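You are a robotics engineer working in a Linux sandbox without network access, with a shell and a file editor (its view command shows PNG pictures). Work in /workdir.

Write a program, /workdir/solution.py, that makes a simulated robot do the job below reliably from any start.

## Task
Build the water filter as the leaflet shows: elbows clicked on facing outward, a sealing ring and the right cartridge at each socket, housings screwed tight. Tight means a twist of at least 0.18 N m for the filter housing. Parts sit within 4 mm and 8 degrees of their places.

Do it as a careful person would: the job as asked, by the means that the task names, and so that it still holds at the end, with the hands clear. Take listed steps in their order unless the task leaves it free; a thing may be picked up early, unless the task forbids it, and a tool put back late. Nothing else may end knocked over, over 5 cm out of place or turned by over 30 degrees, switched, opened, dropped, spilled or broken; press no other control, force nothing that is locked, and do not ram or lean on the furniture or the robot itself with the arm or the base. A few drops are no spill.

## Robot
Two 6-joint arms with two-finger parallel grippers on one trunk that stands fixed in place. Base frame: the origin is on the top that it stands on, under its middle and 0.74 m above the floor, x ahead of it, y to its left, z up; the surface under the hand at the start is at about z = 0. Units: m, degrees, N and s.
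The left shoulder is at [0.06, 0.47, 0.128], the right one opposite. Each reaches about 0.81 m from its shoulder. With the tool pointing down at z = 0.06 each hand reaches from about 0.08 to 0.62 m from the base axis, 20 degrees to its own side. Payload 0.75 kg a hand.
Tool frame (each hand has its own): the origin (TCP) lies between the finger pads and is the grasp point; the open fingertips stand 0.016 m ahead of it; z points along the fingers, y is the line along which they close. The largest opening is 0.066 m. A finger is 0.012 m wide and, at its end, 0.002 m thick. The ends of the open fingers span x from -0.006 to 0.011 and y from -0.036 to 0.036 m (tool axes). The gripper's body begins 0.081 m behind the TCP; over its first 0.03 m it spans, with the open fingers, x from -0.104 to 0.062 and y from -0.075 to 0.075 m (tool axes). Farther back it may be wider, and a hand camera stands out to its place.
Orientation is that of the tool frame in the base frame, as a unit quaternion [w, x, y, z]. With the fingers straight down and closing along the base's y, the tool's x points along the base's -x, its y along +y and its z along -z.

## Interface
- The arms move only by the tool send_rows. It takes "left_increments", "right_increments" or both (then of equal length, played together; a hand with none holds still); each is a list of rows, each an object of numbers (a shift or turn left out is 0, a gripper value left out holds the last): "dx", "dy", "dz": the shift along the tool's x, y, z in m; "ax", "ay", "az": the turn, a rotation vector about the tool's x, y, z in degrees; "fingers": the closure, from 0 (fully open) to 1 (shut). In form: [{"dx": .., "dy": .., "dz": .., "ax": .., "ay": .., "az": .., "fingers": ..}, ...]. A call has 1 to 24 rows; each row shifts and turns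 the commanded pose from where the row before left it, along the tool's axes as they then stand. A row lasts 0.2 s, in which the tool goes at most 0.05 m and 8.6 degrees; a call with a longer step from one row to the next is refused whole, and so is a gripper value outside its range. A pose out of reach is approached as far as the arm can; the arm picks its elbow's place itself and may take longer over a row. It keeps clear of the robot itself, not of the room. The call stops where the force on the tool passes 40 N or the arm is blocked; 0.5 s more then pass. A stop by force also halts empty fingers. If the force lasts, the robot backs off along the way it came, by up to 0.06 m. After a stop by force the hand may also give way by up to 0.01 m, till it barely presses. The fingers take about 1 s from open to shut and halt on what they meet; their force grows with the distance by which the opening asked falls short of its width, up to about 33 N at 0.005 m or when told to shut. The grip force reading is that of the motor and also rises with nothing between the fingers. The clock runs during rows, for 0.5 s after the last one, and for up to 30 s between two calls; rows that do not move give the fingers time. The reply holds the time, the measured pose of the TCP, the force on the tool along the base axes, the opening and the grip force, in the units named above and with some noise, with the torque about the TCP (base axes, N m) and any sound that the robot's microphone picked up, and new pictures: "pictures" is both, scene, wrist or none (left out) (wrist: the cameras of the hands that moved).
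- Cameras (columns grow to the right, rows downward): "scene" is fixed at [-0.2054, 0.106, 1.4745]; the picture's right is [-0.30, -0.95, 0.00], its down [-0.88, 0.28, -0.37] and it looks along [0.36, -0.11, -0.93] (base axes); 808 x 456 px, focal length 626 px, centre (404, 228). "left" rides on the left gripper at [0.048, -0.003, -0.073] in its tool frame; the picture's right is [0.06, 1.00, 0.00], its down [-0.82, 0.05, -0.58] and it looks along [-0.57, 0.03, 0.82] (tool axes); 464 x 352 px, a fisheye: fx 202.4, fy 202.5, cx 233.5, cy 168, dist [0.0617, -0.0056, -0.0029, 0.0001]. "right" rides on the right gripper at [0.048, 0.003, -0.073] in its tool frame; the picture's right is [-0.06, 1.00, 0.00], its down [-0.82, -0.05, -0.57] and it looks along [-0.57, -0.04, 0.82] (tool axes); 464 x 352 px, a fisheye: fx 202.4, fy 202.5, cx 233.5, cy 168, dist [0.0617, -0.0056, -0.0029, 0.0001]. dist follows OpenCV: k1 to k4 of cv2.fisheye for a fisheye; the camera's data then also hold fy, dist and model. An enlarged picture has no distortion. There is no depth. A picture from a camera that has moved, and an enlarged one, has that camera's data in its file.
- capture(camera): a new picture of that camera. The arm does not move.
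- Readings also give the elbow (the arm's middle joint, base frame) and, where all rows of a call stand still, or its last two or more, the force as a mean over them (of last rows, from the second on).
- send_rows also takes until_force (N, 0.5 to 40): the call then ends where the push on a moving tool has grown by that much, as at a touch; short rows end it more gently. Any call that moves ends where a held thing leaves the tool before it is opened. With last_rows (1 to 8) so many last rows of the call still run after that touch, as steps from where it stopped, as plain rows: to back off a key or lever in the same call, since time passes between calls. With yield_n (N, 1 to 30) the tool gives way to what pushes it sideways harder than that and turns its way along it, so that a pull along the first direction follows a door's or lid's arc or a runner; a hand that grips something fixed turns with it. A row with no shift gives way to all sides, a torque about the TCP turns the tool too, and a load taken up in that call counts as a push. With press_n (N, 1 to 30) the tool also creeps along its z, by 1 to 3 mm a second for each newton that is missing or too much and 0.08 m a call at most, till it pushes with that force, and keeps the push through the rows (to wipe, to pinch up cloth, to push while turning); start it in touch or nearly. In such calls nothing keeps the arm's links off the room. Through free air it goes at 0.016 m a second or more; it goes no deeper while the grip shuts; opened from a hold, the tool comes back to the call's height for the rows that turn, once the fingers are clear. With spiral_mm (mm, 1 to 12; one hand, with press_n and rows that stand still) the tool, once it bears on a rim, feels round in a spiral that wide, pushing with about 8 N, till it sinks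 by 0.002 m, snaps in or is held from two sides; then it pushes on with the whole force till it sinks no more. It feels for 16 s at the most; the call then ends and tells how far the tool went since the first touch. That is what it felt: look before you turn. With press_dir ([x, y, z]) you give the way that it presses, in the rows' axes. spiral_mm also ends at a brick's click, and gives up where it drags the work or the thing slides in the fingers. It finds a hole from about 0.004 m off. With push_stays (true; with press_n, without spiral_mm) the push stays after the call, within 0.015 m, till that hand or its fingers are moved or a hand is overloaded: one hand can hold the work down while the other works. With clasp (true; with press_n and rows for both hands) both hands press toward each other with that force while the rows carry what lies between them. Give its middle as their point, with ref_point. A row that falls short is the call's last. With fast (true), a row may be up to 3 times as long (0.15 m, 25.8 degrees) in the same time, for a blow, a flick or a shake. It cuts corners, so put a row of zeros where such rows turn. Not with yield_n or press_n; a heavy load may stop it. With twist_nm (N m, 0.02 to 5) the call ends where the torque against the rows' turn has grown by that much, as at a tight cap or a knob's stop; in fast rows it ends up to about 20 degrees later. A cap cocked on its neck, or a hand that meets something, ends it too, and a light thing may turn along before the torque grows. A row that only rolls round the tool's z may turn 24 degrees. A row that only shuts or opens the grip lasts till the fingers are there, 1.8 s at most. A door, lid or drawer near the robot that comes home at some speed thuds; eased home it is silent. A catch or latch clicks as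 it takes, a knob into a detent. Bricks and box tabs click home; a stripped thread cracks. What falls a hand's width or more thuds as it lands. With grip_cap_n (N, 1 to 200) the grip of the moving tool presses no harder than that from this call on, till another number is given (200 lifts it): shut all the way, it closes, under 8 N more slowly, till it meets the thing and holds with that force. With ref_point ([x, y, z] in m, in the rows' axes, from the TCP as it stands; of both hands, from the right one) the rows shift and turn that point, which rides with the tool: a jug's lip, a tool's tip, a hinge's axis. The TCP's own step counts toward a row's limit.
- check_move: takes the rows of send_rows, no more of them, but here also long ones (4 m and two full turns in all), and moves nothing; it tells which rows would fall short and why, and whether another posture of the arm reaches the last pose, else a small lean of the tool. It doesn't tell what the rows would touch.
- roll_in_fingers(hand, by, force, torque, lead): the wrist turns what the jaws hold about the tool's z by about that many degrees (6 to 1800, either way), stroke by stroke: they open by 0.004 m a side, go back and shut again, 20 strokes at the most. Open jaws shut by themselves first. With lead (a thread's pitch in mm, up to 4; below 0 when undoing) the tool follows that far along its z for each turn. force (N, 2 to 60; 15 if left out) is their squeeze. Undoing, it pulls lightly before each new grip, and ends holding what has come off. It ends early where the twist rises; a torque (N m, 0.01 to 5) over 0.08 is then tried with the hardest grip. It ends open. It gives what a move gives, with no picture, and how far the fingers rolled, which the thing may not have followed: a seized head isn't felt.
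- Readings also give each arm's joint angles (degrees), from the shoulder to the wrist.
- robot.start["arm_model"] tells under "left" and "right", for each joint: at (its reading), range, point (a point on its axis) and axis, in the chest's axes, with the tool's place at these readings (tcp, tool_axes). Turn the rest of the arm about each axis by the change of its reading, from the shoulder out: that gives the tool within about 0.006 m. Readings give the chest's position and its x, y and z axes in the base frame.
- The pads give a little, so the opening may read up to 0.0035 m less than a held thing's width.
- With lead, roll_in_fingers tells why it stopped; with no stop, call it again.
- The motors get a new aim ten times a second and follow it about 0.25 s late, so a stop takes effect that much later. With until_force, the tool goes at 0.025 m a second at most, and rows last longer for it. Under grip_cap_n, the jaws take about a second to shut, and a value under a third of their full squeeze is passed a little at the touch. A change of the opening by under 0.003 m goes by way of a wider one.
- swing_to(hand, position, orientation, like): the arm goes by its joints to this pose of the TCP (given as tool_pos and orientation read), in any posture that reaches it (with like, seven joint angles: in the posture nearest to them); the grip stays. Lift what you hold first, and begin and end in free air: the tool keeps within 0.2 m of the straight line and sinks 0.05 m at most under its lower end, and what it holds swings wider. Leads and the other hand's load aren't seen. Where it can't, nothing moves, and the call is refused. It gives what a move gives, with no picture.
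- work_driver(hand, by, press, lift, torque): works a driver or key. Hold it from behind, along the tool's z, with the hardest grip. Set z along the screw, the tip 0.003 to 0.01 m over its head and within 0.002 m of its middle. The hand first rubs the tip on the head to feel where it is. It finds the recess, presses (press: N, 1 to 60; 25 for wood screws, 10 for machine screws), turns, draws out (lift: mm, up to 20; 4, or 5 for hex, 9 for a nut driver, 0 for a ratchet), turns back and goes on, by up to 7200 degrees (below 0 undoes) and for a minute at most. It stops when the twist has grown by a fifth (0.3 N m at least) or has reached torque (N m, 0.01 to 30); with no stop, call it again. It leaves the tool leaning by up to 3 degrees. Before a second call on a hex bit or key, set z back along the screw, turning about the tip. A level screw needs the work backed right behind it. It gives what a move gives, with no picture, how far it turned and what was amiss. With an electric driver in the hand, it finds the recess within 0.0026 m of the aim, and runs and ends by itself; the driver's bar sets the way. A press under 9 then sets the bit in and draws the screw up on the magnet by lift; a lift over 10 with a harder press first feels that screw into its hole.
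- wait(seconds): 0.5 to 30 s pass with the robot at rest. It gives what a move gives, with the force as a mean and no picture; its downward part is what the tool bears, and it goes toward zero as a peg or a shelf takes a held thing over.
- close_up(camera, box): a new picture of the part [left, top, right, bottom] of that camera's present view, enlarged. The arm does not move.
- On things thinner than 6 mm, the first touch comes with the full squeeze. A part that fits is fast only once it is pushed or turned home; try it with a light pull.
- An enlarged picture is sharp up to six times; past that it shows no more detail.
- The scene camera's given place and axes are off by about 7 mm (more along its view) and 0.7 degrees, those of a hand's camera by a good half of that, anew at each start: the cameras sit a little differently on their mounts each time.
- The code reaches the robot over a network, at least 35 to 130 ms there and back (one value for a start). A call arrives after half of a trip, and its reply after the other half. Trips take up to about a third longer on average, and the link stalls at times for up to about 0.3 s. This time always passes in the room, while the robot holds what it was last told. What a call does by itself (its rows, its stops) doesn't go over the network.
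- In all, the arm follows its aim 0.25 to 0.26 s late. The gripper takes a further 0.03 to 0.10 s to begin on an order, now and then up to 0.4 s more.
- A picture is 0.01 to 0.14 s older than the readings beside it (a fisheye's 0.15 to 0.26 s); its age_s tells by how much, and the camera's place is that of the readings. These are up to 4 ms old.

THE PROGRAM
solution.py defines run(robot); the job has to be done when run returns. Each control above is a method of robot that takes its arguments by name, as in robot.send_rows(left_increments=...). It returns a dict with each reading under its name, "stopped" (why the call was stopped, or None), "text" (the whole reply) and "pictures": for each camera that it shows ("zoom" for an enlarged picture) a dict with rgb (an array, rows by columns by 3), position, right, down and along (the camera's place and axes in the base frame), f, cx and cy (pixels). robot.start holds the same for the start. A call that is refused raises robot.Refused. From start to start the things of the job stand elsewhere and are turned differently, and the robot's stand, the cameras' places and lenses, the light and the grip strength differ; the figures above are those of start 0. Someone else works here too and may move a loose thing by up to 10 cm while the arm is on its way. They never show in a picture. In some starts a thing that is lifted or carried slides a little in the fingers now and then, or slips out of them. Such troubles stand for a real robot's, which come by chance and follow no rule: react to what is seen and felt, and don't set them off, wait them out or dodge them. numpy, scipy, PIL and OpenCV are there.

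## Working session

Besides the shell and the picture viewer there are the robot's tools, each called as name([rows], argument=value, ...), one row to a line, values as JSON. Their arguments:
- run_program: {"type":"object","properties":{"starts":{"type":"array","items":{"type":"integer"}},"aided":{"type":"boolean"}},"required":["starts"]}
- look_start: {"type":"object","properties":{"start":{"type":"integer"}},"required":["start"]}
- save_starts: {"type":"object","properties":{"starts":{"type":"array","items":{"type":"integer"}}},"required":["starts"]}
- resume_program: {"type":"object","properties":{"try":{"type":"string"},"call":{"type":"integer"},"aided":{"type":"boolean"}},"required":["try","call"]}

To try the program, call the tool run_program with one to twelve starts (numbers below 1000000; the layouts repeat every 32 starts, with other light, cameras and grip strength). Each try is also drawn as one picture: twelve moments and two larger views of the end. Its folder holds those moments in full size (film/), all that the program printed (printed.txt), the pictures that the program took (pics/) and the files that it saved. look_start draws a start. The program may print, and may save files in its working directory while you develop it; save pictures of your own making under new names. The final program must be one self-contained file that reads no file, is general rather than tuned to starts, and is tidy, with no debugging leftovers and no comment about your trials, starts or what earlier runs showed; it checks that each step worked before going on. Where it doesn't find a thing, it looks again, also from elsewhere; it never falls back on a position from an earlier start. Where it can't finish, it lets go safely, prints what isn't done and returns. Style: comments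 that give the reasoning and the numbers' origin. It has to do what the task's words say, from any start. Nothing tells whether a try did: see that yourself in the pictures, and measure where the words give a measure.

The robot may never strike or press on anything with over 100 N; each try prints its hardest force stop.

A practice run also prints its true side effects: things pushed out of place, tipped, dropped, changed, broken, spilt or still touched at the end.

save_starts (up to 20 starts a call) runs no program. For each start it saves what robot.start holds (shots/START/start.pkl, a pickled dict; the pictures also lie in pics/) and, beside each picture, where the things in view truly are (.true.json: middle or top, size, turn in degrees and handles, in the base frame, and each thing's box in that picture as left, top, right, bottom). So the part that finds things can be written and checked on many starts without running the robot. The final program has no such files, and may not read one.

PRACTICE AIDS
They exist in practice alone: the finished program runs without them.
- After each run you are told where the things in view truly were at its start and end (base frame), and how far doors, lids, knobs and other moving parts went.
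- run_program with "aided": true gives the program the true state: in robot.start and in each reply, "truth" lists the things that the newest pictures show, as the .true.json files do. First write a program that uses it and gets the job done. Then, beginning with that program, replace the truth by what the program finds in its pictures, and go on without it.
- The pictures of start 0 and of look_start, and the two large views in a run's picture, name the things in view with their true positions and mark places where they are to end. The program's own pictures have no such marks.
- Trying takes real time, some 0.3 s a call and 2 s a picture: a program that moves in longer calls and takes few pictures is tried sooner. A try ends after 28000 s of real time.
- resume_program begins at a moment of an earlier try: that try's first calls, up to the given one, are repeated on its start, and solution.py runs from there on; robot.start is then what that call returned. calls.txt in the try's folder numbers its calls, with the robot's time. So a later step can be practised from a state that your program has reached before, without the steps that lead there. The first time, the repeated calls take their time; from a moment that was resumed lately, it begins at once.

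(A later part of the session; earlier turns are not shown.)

View /workdir/tmp/sheet0.png

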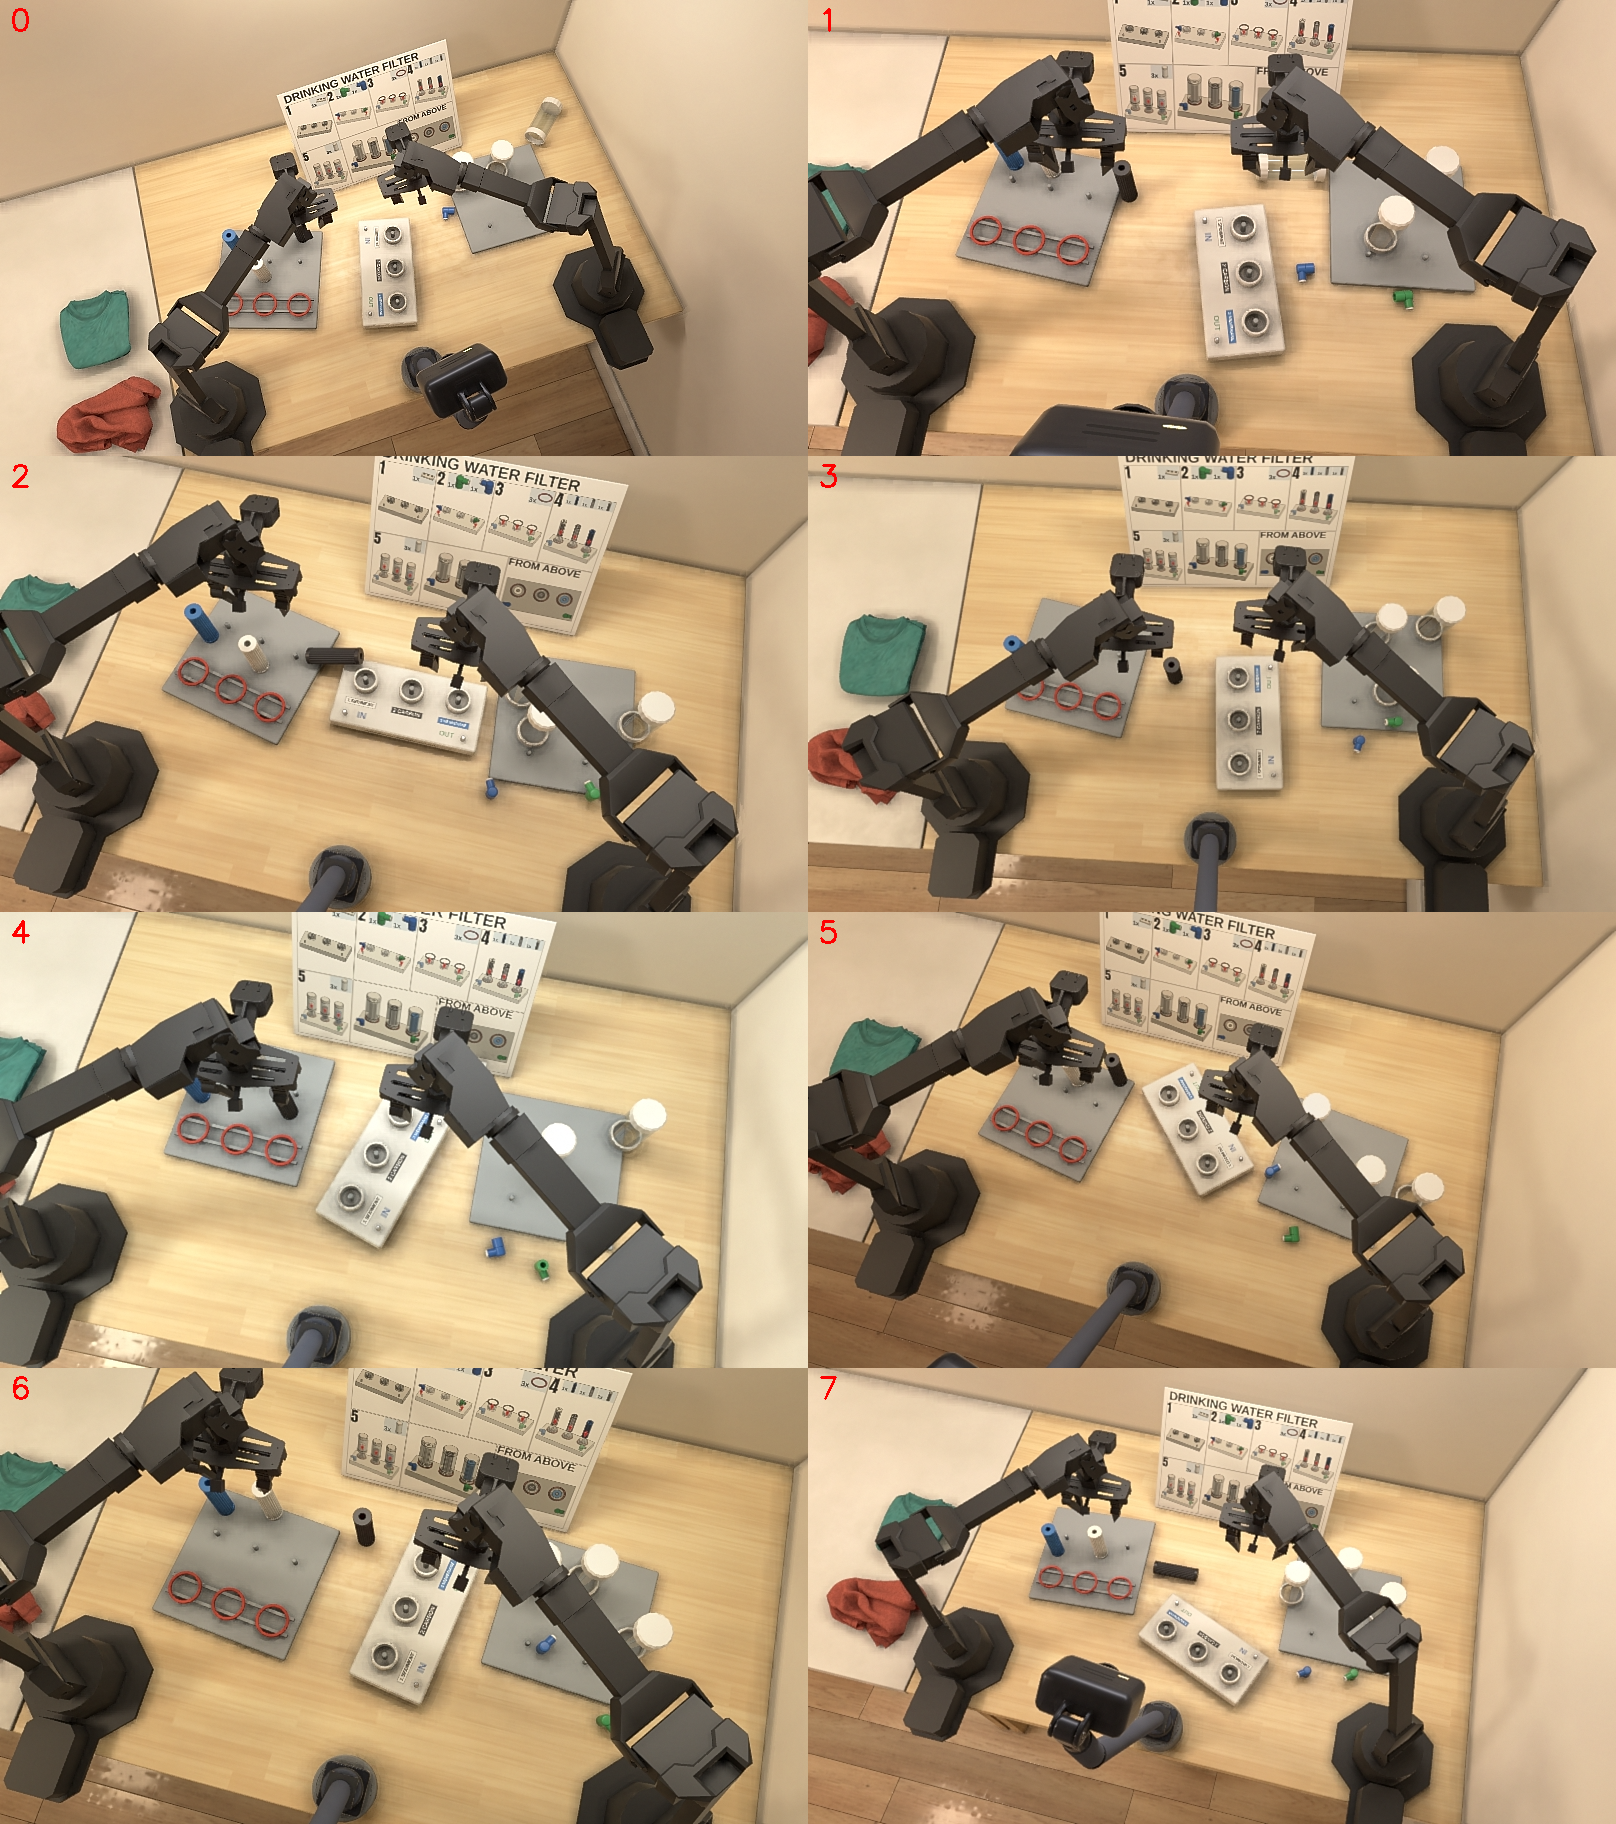

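View /workdir/tmp/sheet8.png

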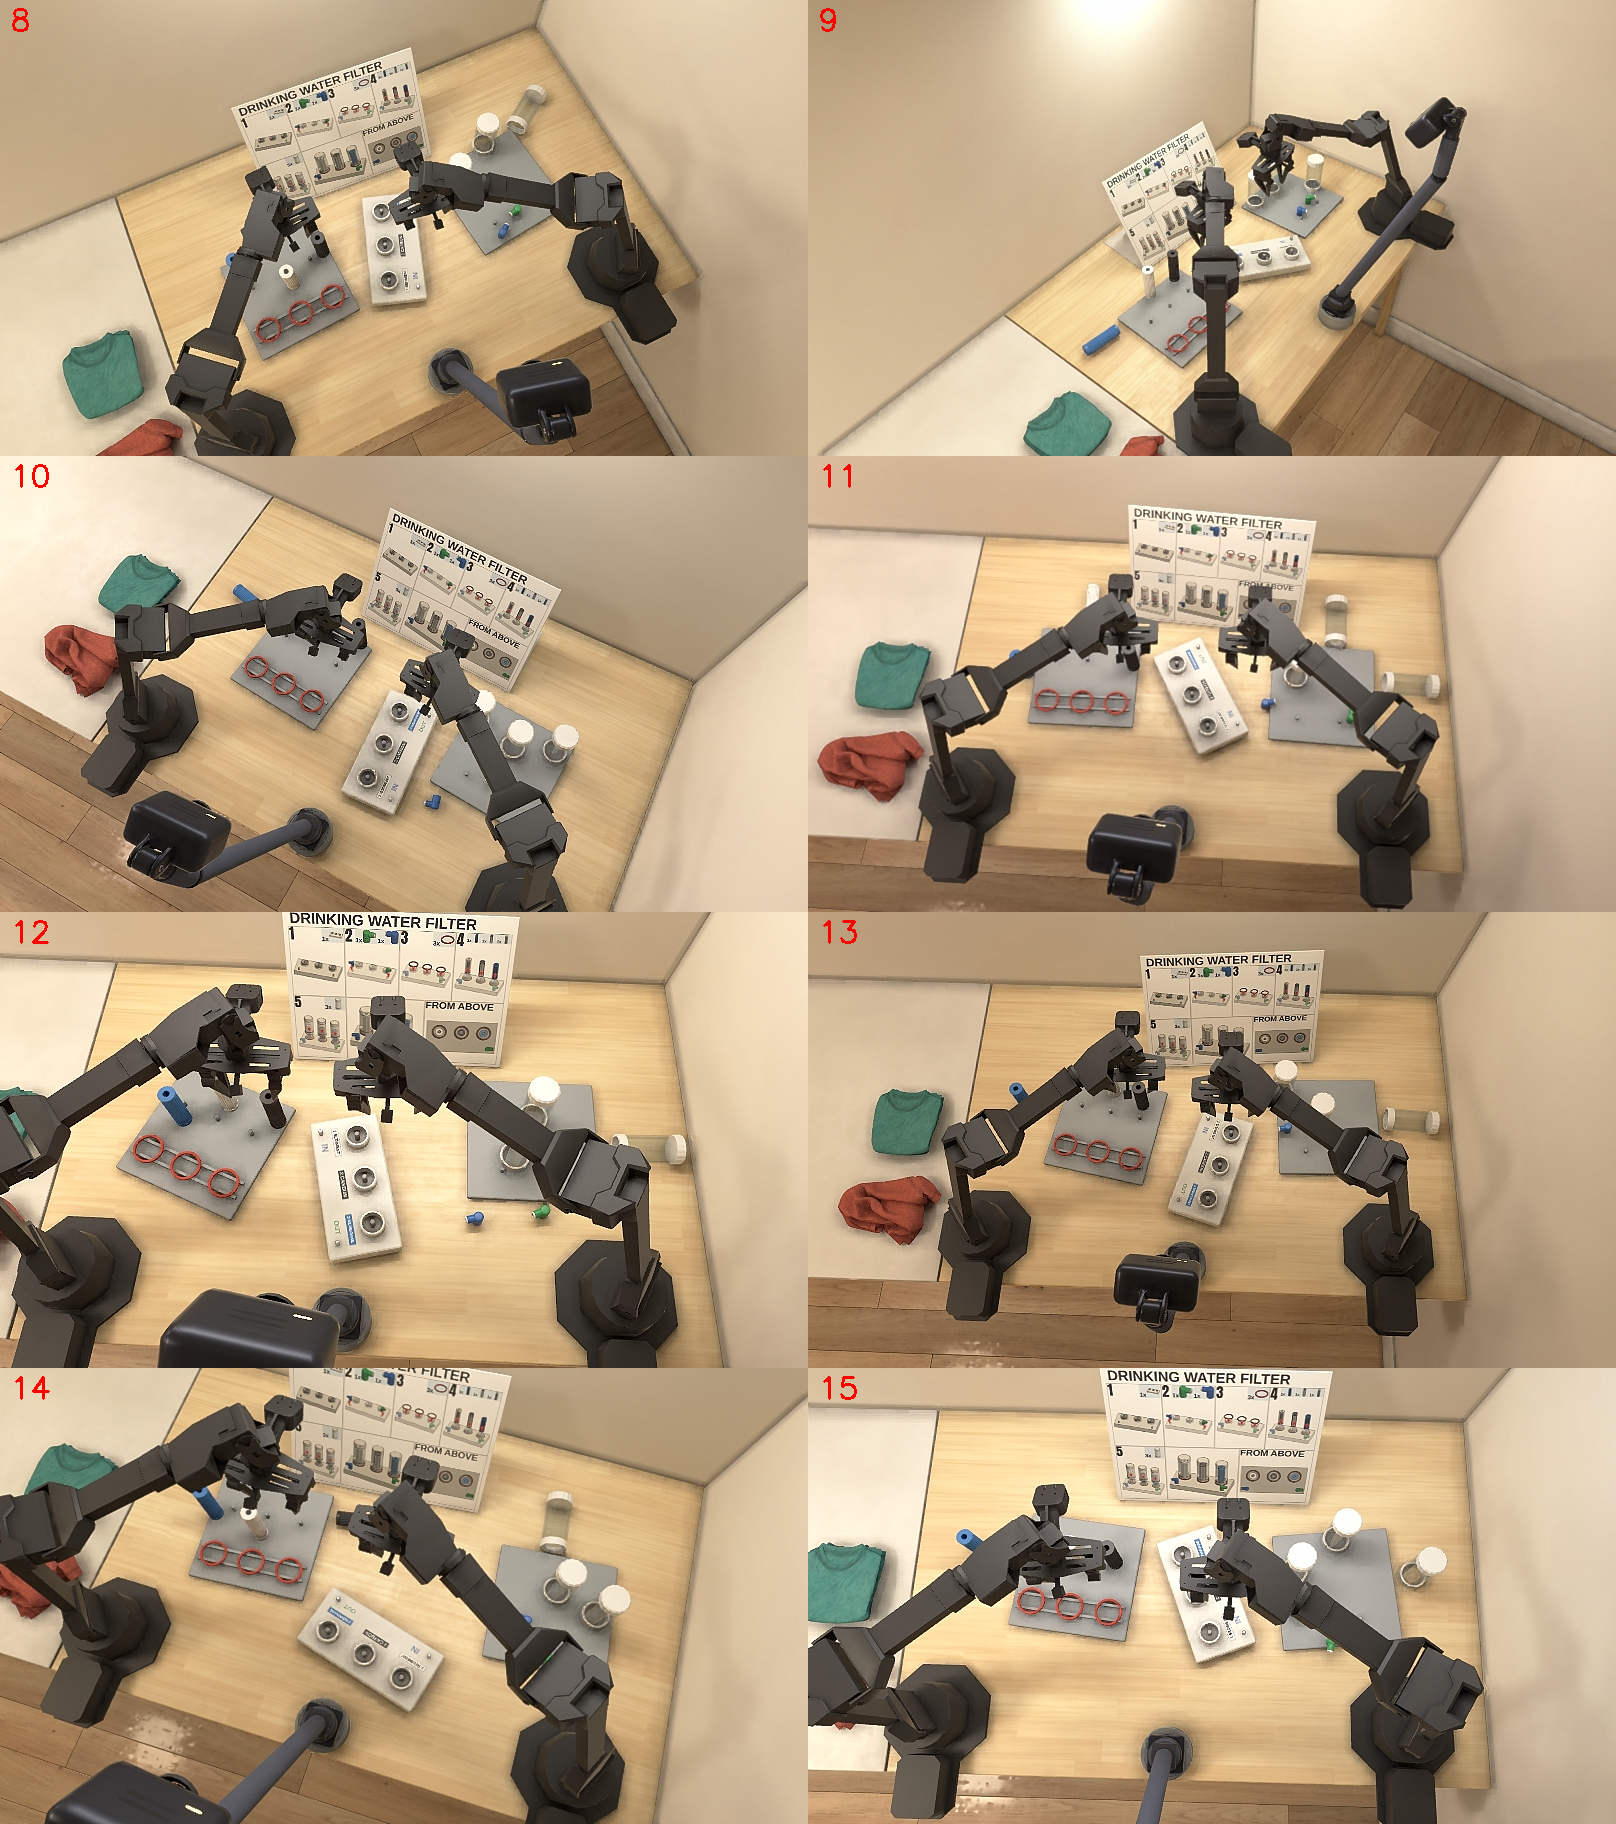

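View /workdir/tmp/sheet16.png

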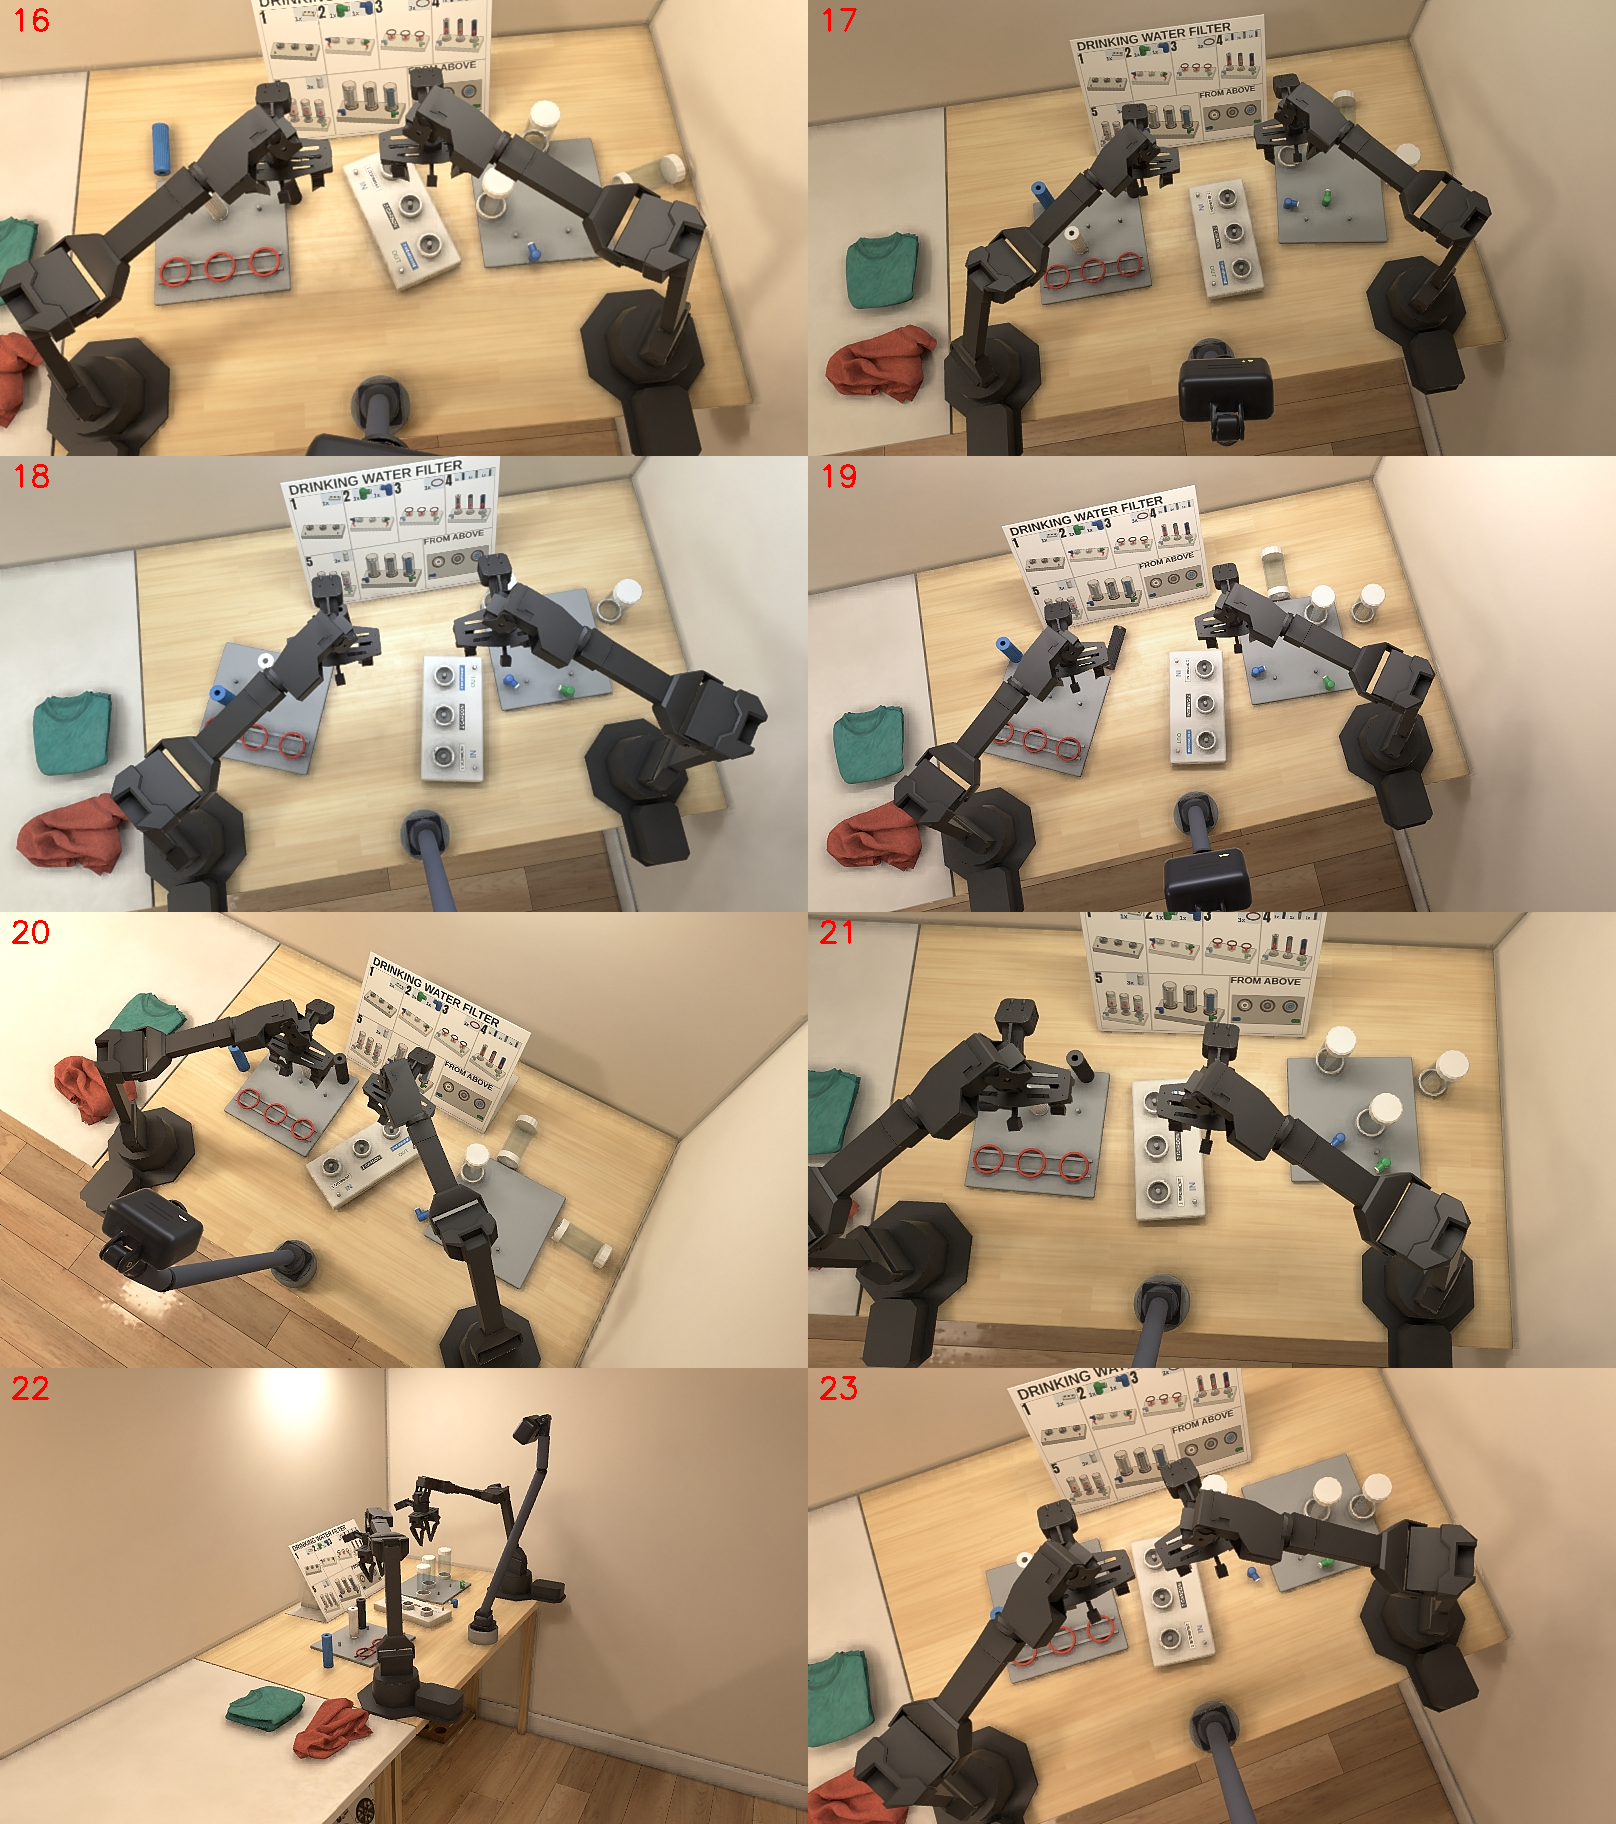

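View /workdir/tmp/sheet24.png

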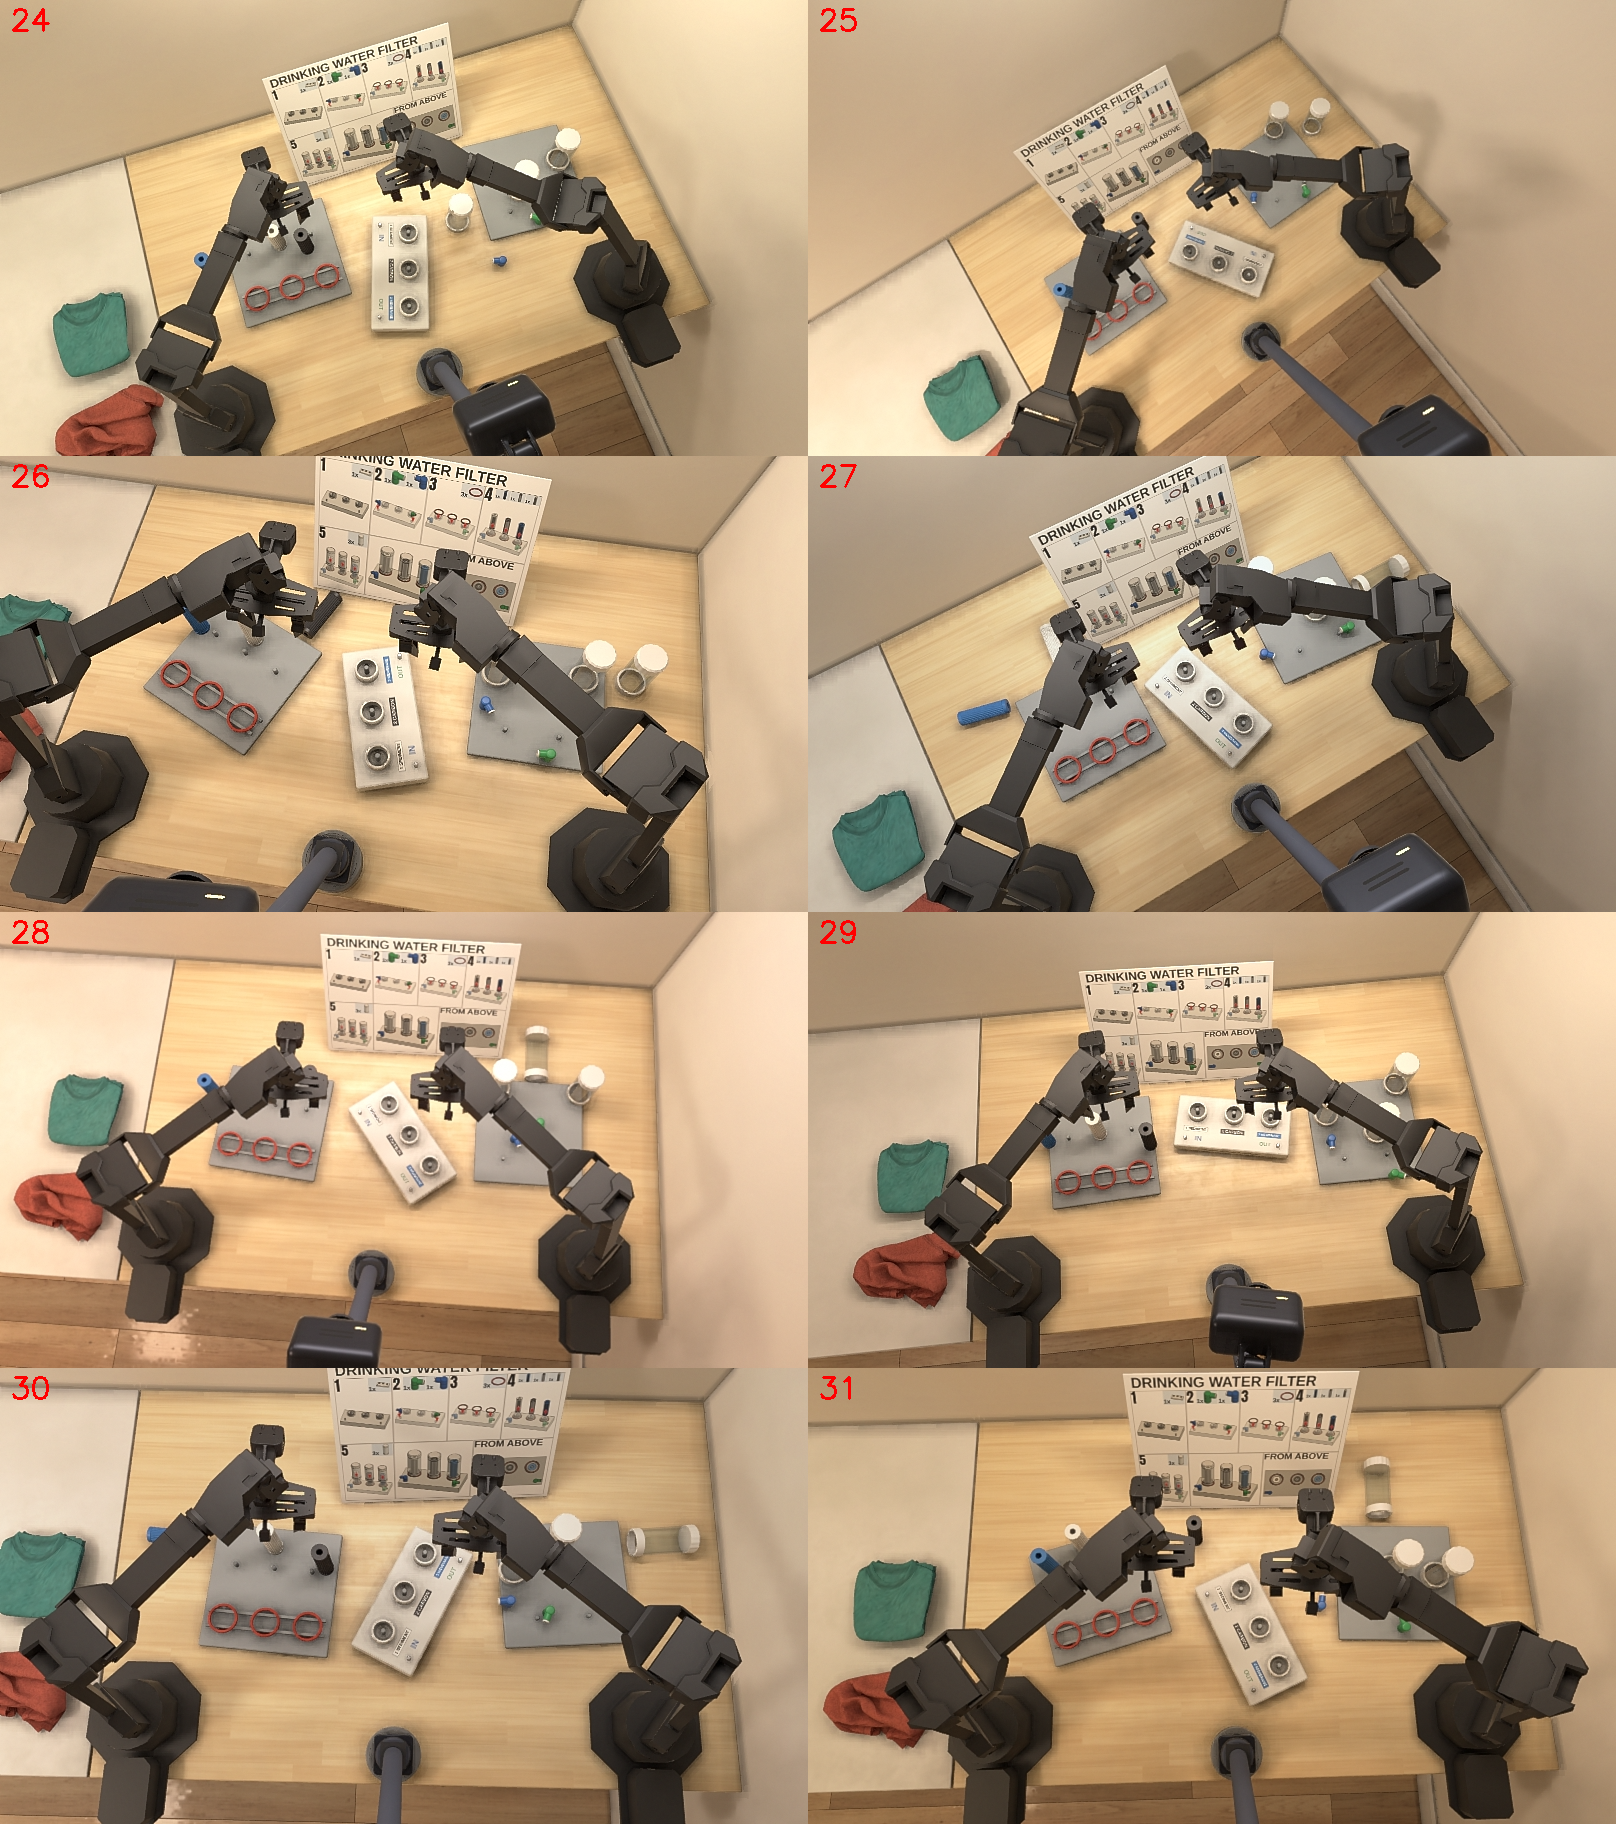

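```bash
cd /workdir; cat > solution.py <<'E'
import numpy as np, cv2
def run(robot):
    print([m for m in dir(robot) if not m.startswith('_')])
    r=robot.close_up(camera='scene', box=[270,30,470,190]); print(r['text']); print({k:v for k,v in r['pictures']['zoom'].items() if k!='rgb'}, r['pictures']['zoom']['rgb'].shape)
    r=robot.close_up(camera='scene', box=[340,210,470,340]); print(r['text'], r['pictures']['zoom']['rgb'].shape)
    r=robot.close_up(camera='right', box=[100,140,400,350]); print(r['text']); print({k:v for k,v in r['pictures']['zoom'].items() if k!='rgb'}, r['pictures']['zoom']['rgb'].shape)
    r=robot.close_up(camera='right', box=[0,0,200,180]); print(r['text']);print({k:v for k,v in r['pictures']['zoom'].items() if k!='rgb'}, r['pictures']['zoom']['rgb'].shape)
    r=robot.close_up(camera='left', box=[200,0,400,180]); print(r['text'])
    r=robot.send_rows(left_increments=[{'dz':-0.01}]*3, right_increments=[{'dz':-0.01}]*3, pictures='both'); print(r['text']); print(r.keys()); print(r.get('truth'))
E
```

```text
(no output)
```

run_program(starts=[24], aided=true)

```text
start 24: the program ran to its end; ended at 2 s after 6 calls; force stops 0; side effects: none; picture: runs/004_start24/film.png
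truly, at the start (base frame, m): filter base middle [0.242, 0.009, 0.027], turned 162.0 degrees; sealing ring middle [0.286, 0.335, 0.023], turned 90.0 degrees; sediment cartridge middle [0.396, 0.253, 0.065], turned 90.0 degrees; sealing ring middle [0.286, 0.253, 0.023], turned 90.0 degrees; carbon cartridge middle [0.367, 0.195, 0.065], turned 63.0 degrees; sealing ring middle [0.286, 0.171, 0.023], turned 90.0 degrees; membrane cartridge middle [0.387, 0.416, 0.053], turned 114.0 degrees; filter housing middle [0.319, -0.161, 0.063], turned 89.0 degrees; filter housing middle [0.342, -0.325, 0.075], turned -5.0 degrees; filter housing middle [0.385, -0.445, 0.075], turned -126.0 degrees; blue elbow middle [0.193, -0.217, 0.016], turned -106.0 degrees; green elbow middle [0.259, -0.337, 0.028], turned 57.0 degrees; ribbed board middle [0.356, 0.253, 0.014], turned -90.0 degrees; leaflet middle [0.62, -0.041, 0.133], turned -89.0 degrees; peg board middle [0.364, -0.352, 0.012], turned -94.0 degrees
truly, at the end (base frame, m): filter base middle [0.242, 0.009, 0.027], turned 162.0 degrees; sealing ring middle [0.286, 0.335, 0.023], turned 90.0 degrees; sediment cartridge middle [0.396, 0.253, 0.065], turned 90.0 degrees; sealing ring middle [0.286, 0.253, 0.023], turned 90.0 degrees; carbon cartridge middle [0.367, 0.195, 0.065], turned 63.0 degrees; sealing ring middle [0.286, 0.171, 0.023], turned 90.0 degrees; membrane cartridge middle [0.387, 0.416, 0.053], turned 114.0 degrees; filter housing middle [0.319, -0.161, 0.063], turned 89.0 degrees; filter housing middle [0.342, -0.325, 0.075], turned -5.0 degrees; filter housing middle [0.385, -0.445, 0.075], turned -126.0 degrees; blue elbow middle [0.193, -0.217, 0.016], turned -106.0 degrees; green elbow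 middle [0.259, -0.337, 0.028], turned 57.0 degrees; ribbed board middle [0.356, 0.253, 0.014], turned -90.0 degrees; leaflet middle [0.62, -0.041, 0.133], turned -89.0 degrees; peg board middle [0.364, -0.352, 0.012], turned -94.0 degrees
_joint angles', 'left_elbow', 'right_tool_pos', 'right_orientation', 'right_contact_force', 'right_moment', 'right_grip_width', 'right_grasp_force', 'right_joint angles', 'right_elbow', "left joints allow a turn about the tool's z of", "right joints allow a turn about the tool's z of", 'chest position', 'chest axes', 'truth', 'pictures'])
[{'name': 'filter base', 'centre': [0.242, 0.009, 0.027], 'size': [0.27, 0.13, 0.054], 'yaw': 162.0, 'tilt': 0, 'foot_top_z': [0.0, 0.054]}, {'name': 'sealing ring', 'centre': [0.286, 0.335, 0.023], 'size': [0.057, 0.057, 0.005], 'yaw': 90.0, 'tilt': 0, 'foot_top_z': [0.02, 0.025]}, {'name': 'sediment cartridge', 'centre': [0.396, 0.253, 0.065], 'size': [0.032, 0.03, 0.105], 'yaw': 90.0, 'tilt': 0, 'foot_top_z': [0.012, 0.117]}, {'name': 'sealing ring', 'centre': [0.286, 0.253, 0.023], 'size': [0.057, 0.057, 0.005], 'yaw': 90.0, 'tilt': 0, 'foot_top_z': [0.02, 0.025]}, {'name': 'carbon cartridge', 'centre': [0.367, 0.195, 0.065], 'size': [0.032, 0.03, 0.105], 'yaw': 63.0, 'tilt': 0, 'foot_top_z': [0.012, 0.117]}, {'name': 'sealing ring', 'centre': [0.286, 0.171, 0.023], 'size': [0.057, 0.057, 0.005], 'yaw': 90.0, 'tilt': 0, 'foot_top_z': [0.02, 0.025]}, {'name': 'membrane cartridge', 'centre': [0.387, 0.416, 0.053], 'size': [0.032, 0.03, 0.105], 'yaw': 114.0, 'tilt': 0, 'foot_top_z': [0.0, 0.105]}, {'name': 'filter housing', 'centre': [0.319, -0.161, 0.063], 'size': [0.056, 0.056, 0.125], 'yaw': 89.0, 'tilt': 0, 'foot_top_z': [0.0, 0.125]}, {'name': 'filter housing', 'centre': [0.342, -0.325, 0.075],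 'size': [0.056, 0.056, 0.125], 'yaw': -5.0, 'tilt': 0, 'foot_top_z': [0.012, 0.137]}, {'name': 'filter housing', 'centre': [0.385, -0.445, 0.075], 'size': [0.056, 0.056, 0.125], 'yaw': -126.0, 'tilt': 0, 'foot_top_z': [0.012, 0.137]}, {'name': 'blue elbow', 'centre': [0.193, -0.217, 0.016], 'size': [0.034, 0.019, 0.031], 'yaw': -106.0, 'tilt': 0, 'foot_top_z': [0.0, 0.031]}, {'name': 'green elbow', 'centre': [0.259, -0.337, 0.028], 'size': [0.034, 0.019, 0.031], 'yaw': 57.0, 'tilt': 0, 'foot_top_z': [0.012, 0.043]}, {'name': 'ribbed board', 'centre': [0.356, 0.253, 0.014], 'size': [0.25, 0.25, 0.028], 'yaw': -90.0, 'tilt': 0, 'foot_top_z': [0.0, 0.028]}, {'name': 'leaflet', 'centre': [0.62, -0.041, 0.133], 'size': [0.42, 0.193, 0.265], 'yaw': -89.0, 'tilt': 0, 'foot_top_z': [0.0, 0.265]}, {'name': 'peg board', 'centre': [0.364, -0.352, 0.012], 'size': [0.25, 0.25, 0.024], 'yaw': -94.0, 'tilt': 0, 'foot_top_z': [0.0, 0.024]}]
```

```bash
cd /workdir; ls -R runs/004_start24; cut -c1-700 runs/004_start24/printed.txt | head -80; cat runs/004_start24/calls.txt
```

```text
runs/004_start24:
calls.txt
film
film.png
pics
printed.txt
solution.py

runs/004_start24/film:
00_0s.png
01_0s.png
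02_0s.png
03_1s.png
04_1s.png
05_1s.png
06_1s.png
07_1s.png
08_1s.png
09_2s.png
10_2s.png
11_2s.png

runs/004_start24/pics:
000_left.json
000_left.png
000_right.json
000_right.png
000_scene.json
000_scene.png
001_zoom.json
001_zoom.png
002_zoom.json
002_zoom.png
003_zoom.json
003_zoom.png
004_zoom.json
004_zoom.png
005_zoom.json
005_zoom.png
006_left.json
006_left.png
006_right.json
006_right.png
006_scene.json
006_scene.png
['Refused', 'start']
2.85 times; it has an f, cx and cy of its own
{'position': array([-0.1081,  0.1142,  1.4199]), 'right': array([-0.3184, -0.948 ,  0.    ]), 'down': array([-0.9007,  0.3025, -0.3118]), 'along': array([ 0.2956, -0.0993, -0.9501]), 'f': 1785.3, 'cx': 500.9, 'cy': 564.3, 'age_s': 0.102} (456, 808, 3)
3.51 times; it has an f, cx and cy of its own (456, 808, 3)
0.72 times; it has an f, cx and cy of its own
{'position': array([ 0.3003, -0.0582,  0.3013]), 'right': array([ 0.0543,  0.9984, -0.014 ]), 'down': array([ 0.8234, -0.0369,  0.5662]), 'along': array([ 0.5648, -0.0423, -0.8241]), 'f': 145.7, 'cx': 151.5, 'cy': 151.5, 'age_s': 0.191} (464, 464, 3)
1.02 times; it has an f, cx and cy of its own
{'position': array([ 0.3002, -0.0584,  0.3017]), 'right': array([ 0.0544,  0.9984, -0.0148]), 'down': array([ 0.8235, -0.0365,  0.5662]), 'along': array([ 0.5647, -0.0431, -0.8241]), 'f': 206.9, 'cx': 443.5, 'cy': 443.5, 'age_s': 0.217} (464, 464, 3)
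1.44 times; it has an f, cx and cy of its own
t: 1.5
left_tool_pos: [0.358, 0.2133, 0.2602]
left_orientation: [-0.002, 0.002, 1.0, 0.003]
left_contact_force: [-2.7, 2.0, -2.4]
left_moment: [-0.04, -0.12, 0.01]
left_grip_width: 0.066
left_grasp_force: 0.0
left_joint angles: [40.8, 7.5, 0.0, 74.4, 0.0, 98.7, 40.5]
left_elbow: [0.1346, 0.4031, 0.4191]
right_tool_pos: [0.3476, -0.0631, 0.261]
right_orientation: [-0.004, -0.002, 1.0, -0.006]
right_contact_force: [-4.2, -5.8, -2.7]
right_moment: [0.05, -0.04, 0.04]
right_grip_width: 0.0662
right_grasp_force: 0.0
right_joint angles: [54.8, 38.6, 0.0, 24.6, 0.0, 117.7, 54.5]
right_elbow: [0.1937, -0.2768, 0.3258]
left joints allow a turn about the tool's z of: [210.0, -130.0]
right joints allow a turn about the tool's z of: [120.0, -230.0]
chest position: [-0.0, -0.0001, 0.1281]
chest axes: [[1.0, 0.0, 0.0], [0.0, 1.0, 0.0], [0.0, 0.0, 1.0]]
dict_keys(['stopped', 'text', 't', 'left_tool_pos', 'left_orientation', 'left_contact_force', 'left_moment', 'left_grip_width', 'left_grasp_force', 'left_joint angles', 'left_elbow', 'right_tool_pos', 'right_orientation', 'right_contact_force', 'right_moment', 'right_grip_width', 'right_grasp_force', 'right_joint angles', 'right_elbow', "left joints allow a turn about the tool's z of", "right joints allow a turn about the tool's z of", 'chest position', 'chest axes', 'truth', 'pictures'])
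[{'name': 'filter base', 'centre': [0.242, 0.009, 0.027], 'size': [0.27, 0.13, 0.054], 'yaw': 162.0, 'tilt': 0, 'foot_top_z': [0.0, 0.054]}, {'name': 'sealing ring', 'centre': [0.286, 0.335, 0.023], 'size': [0.057, 0.057, 0.005], 'yaw': 90.0, 'tilt': 0, 'foot_top_z': [0.02, 0.025]}, {'name': 'sediment cartridge', 'centre': [0.396, 0.253, 0.065], 'size': [0.032, 0.03, 0.105], 'yaw': 90.0, 'tilt': 0, 'foot_top_z': [0.012, 0.117]}, {'name': 'sealing ring', 'centre': [0.286, 0.253, 0.023], 'size': [0.057, 0.057, 0.005], 'yaw': 90.0, 'tilt': 0, 'foot_top_z': [0.02, 0.025]}, {'name': 'carbon cartridge', 'centre': [0.367, 0.195, 0.065], 'size': [0.032, 0.03, 0.105], 'yaw': 63.0, 'tilt': 0, 'foot_to
1 0.1 s close_up
2 0.1 s close_up
3 0.2 s close_up
4 0.3 s close_up
5 0.3 s close_up
6 1.5 s send_rows
```

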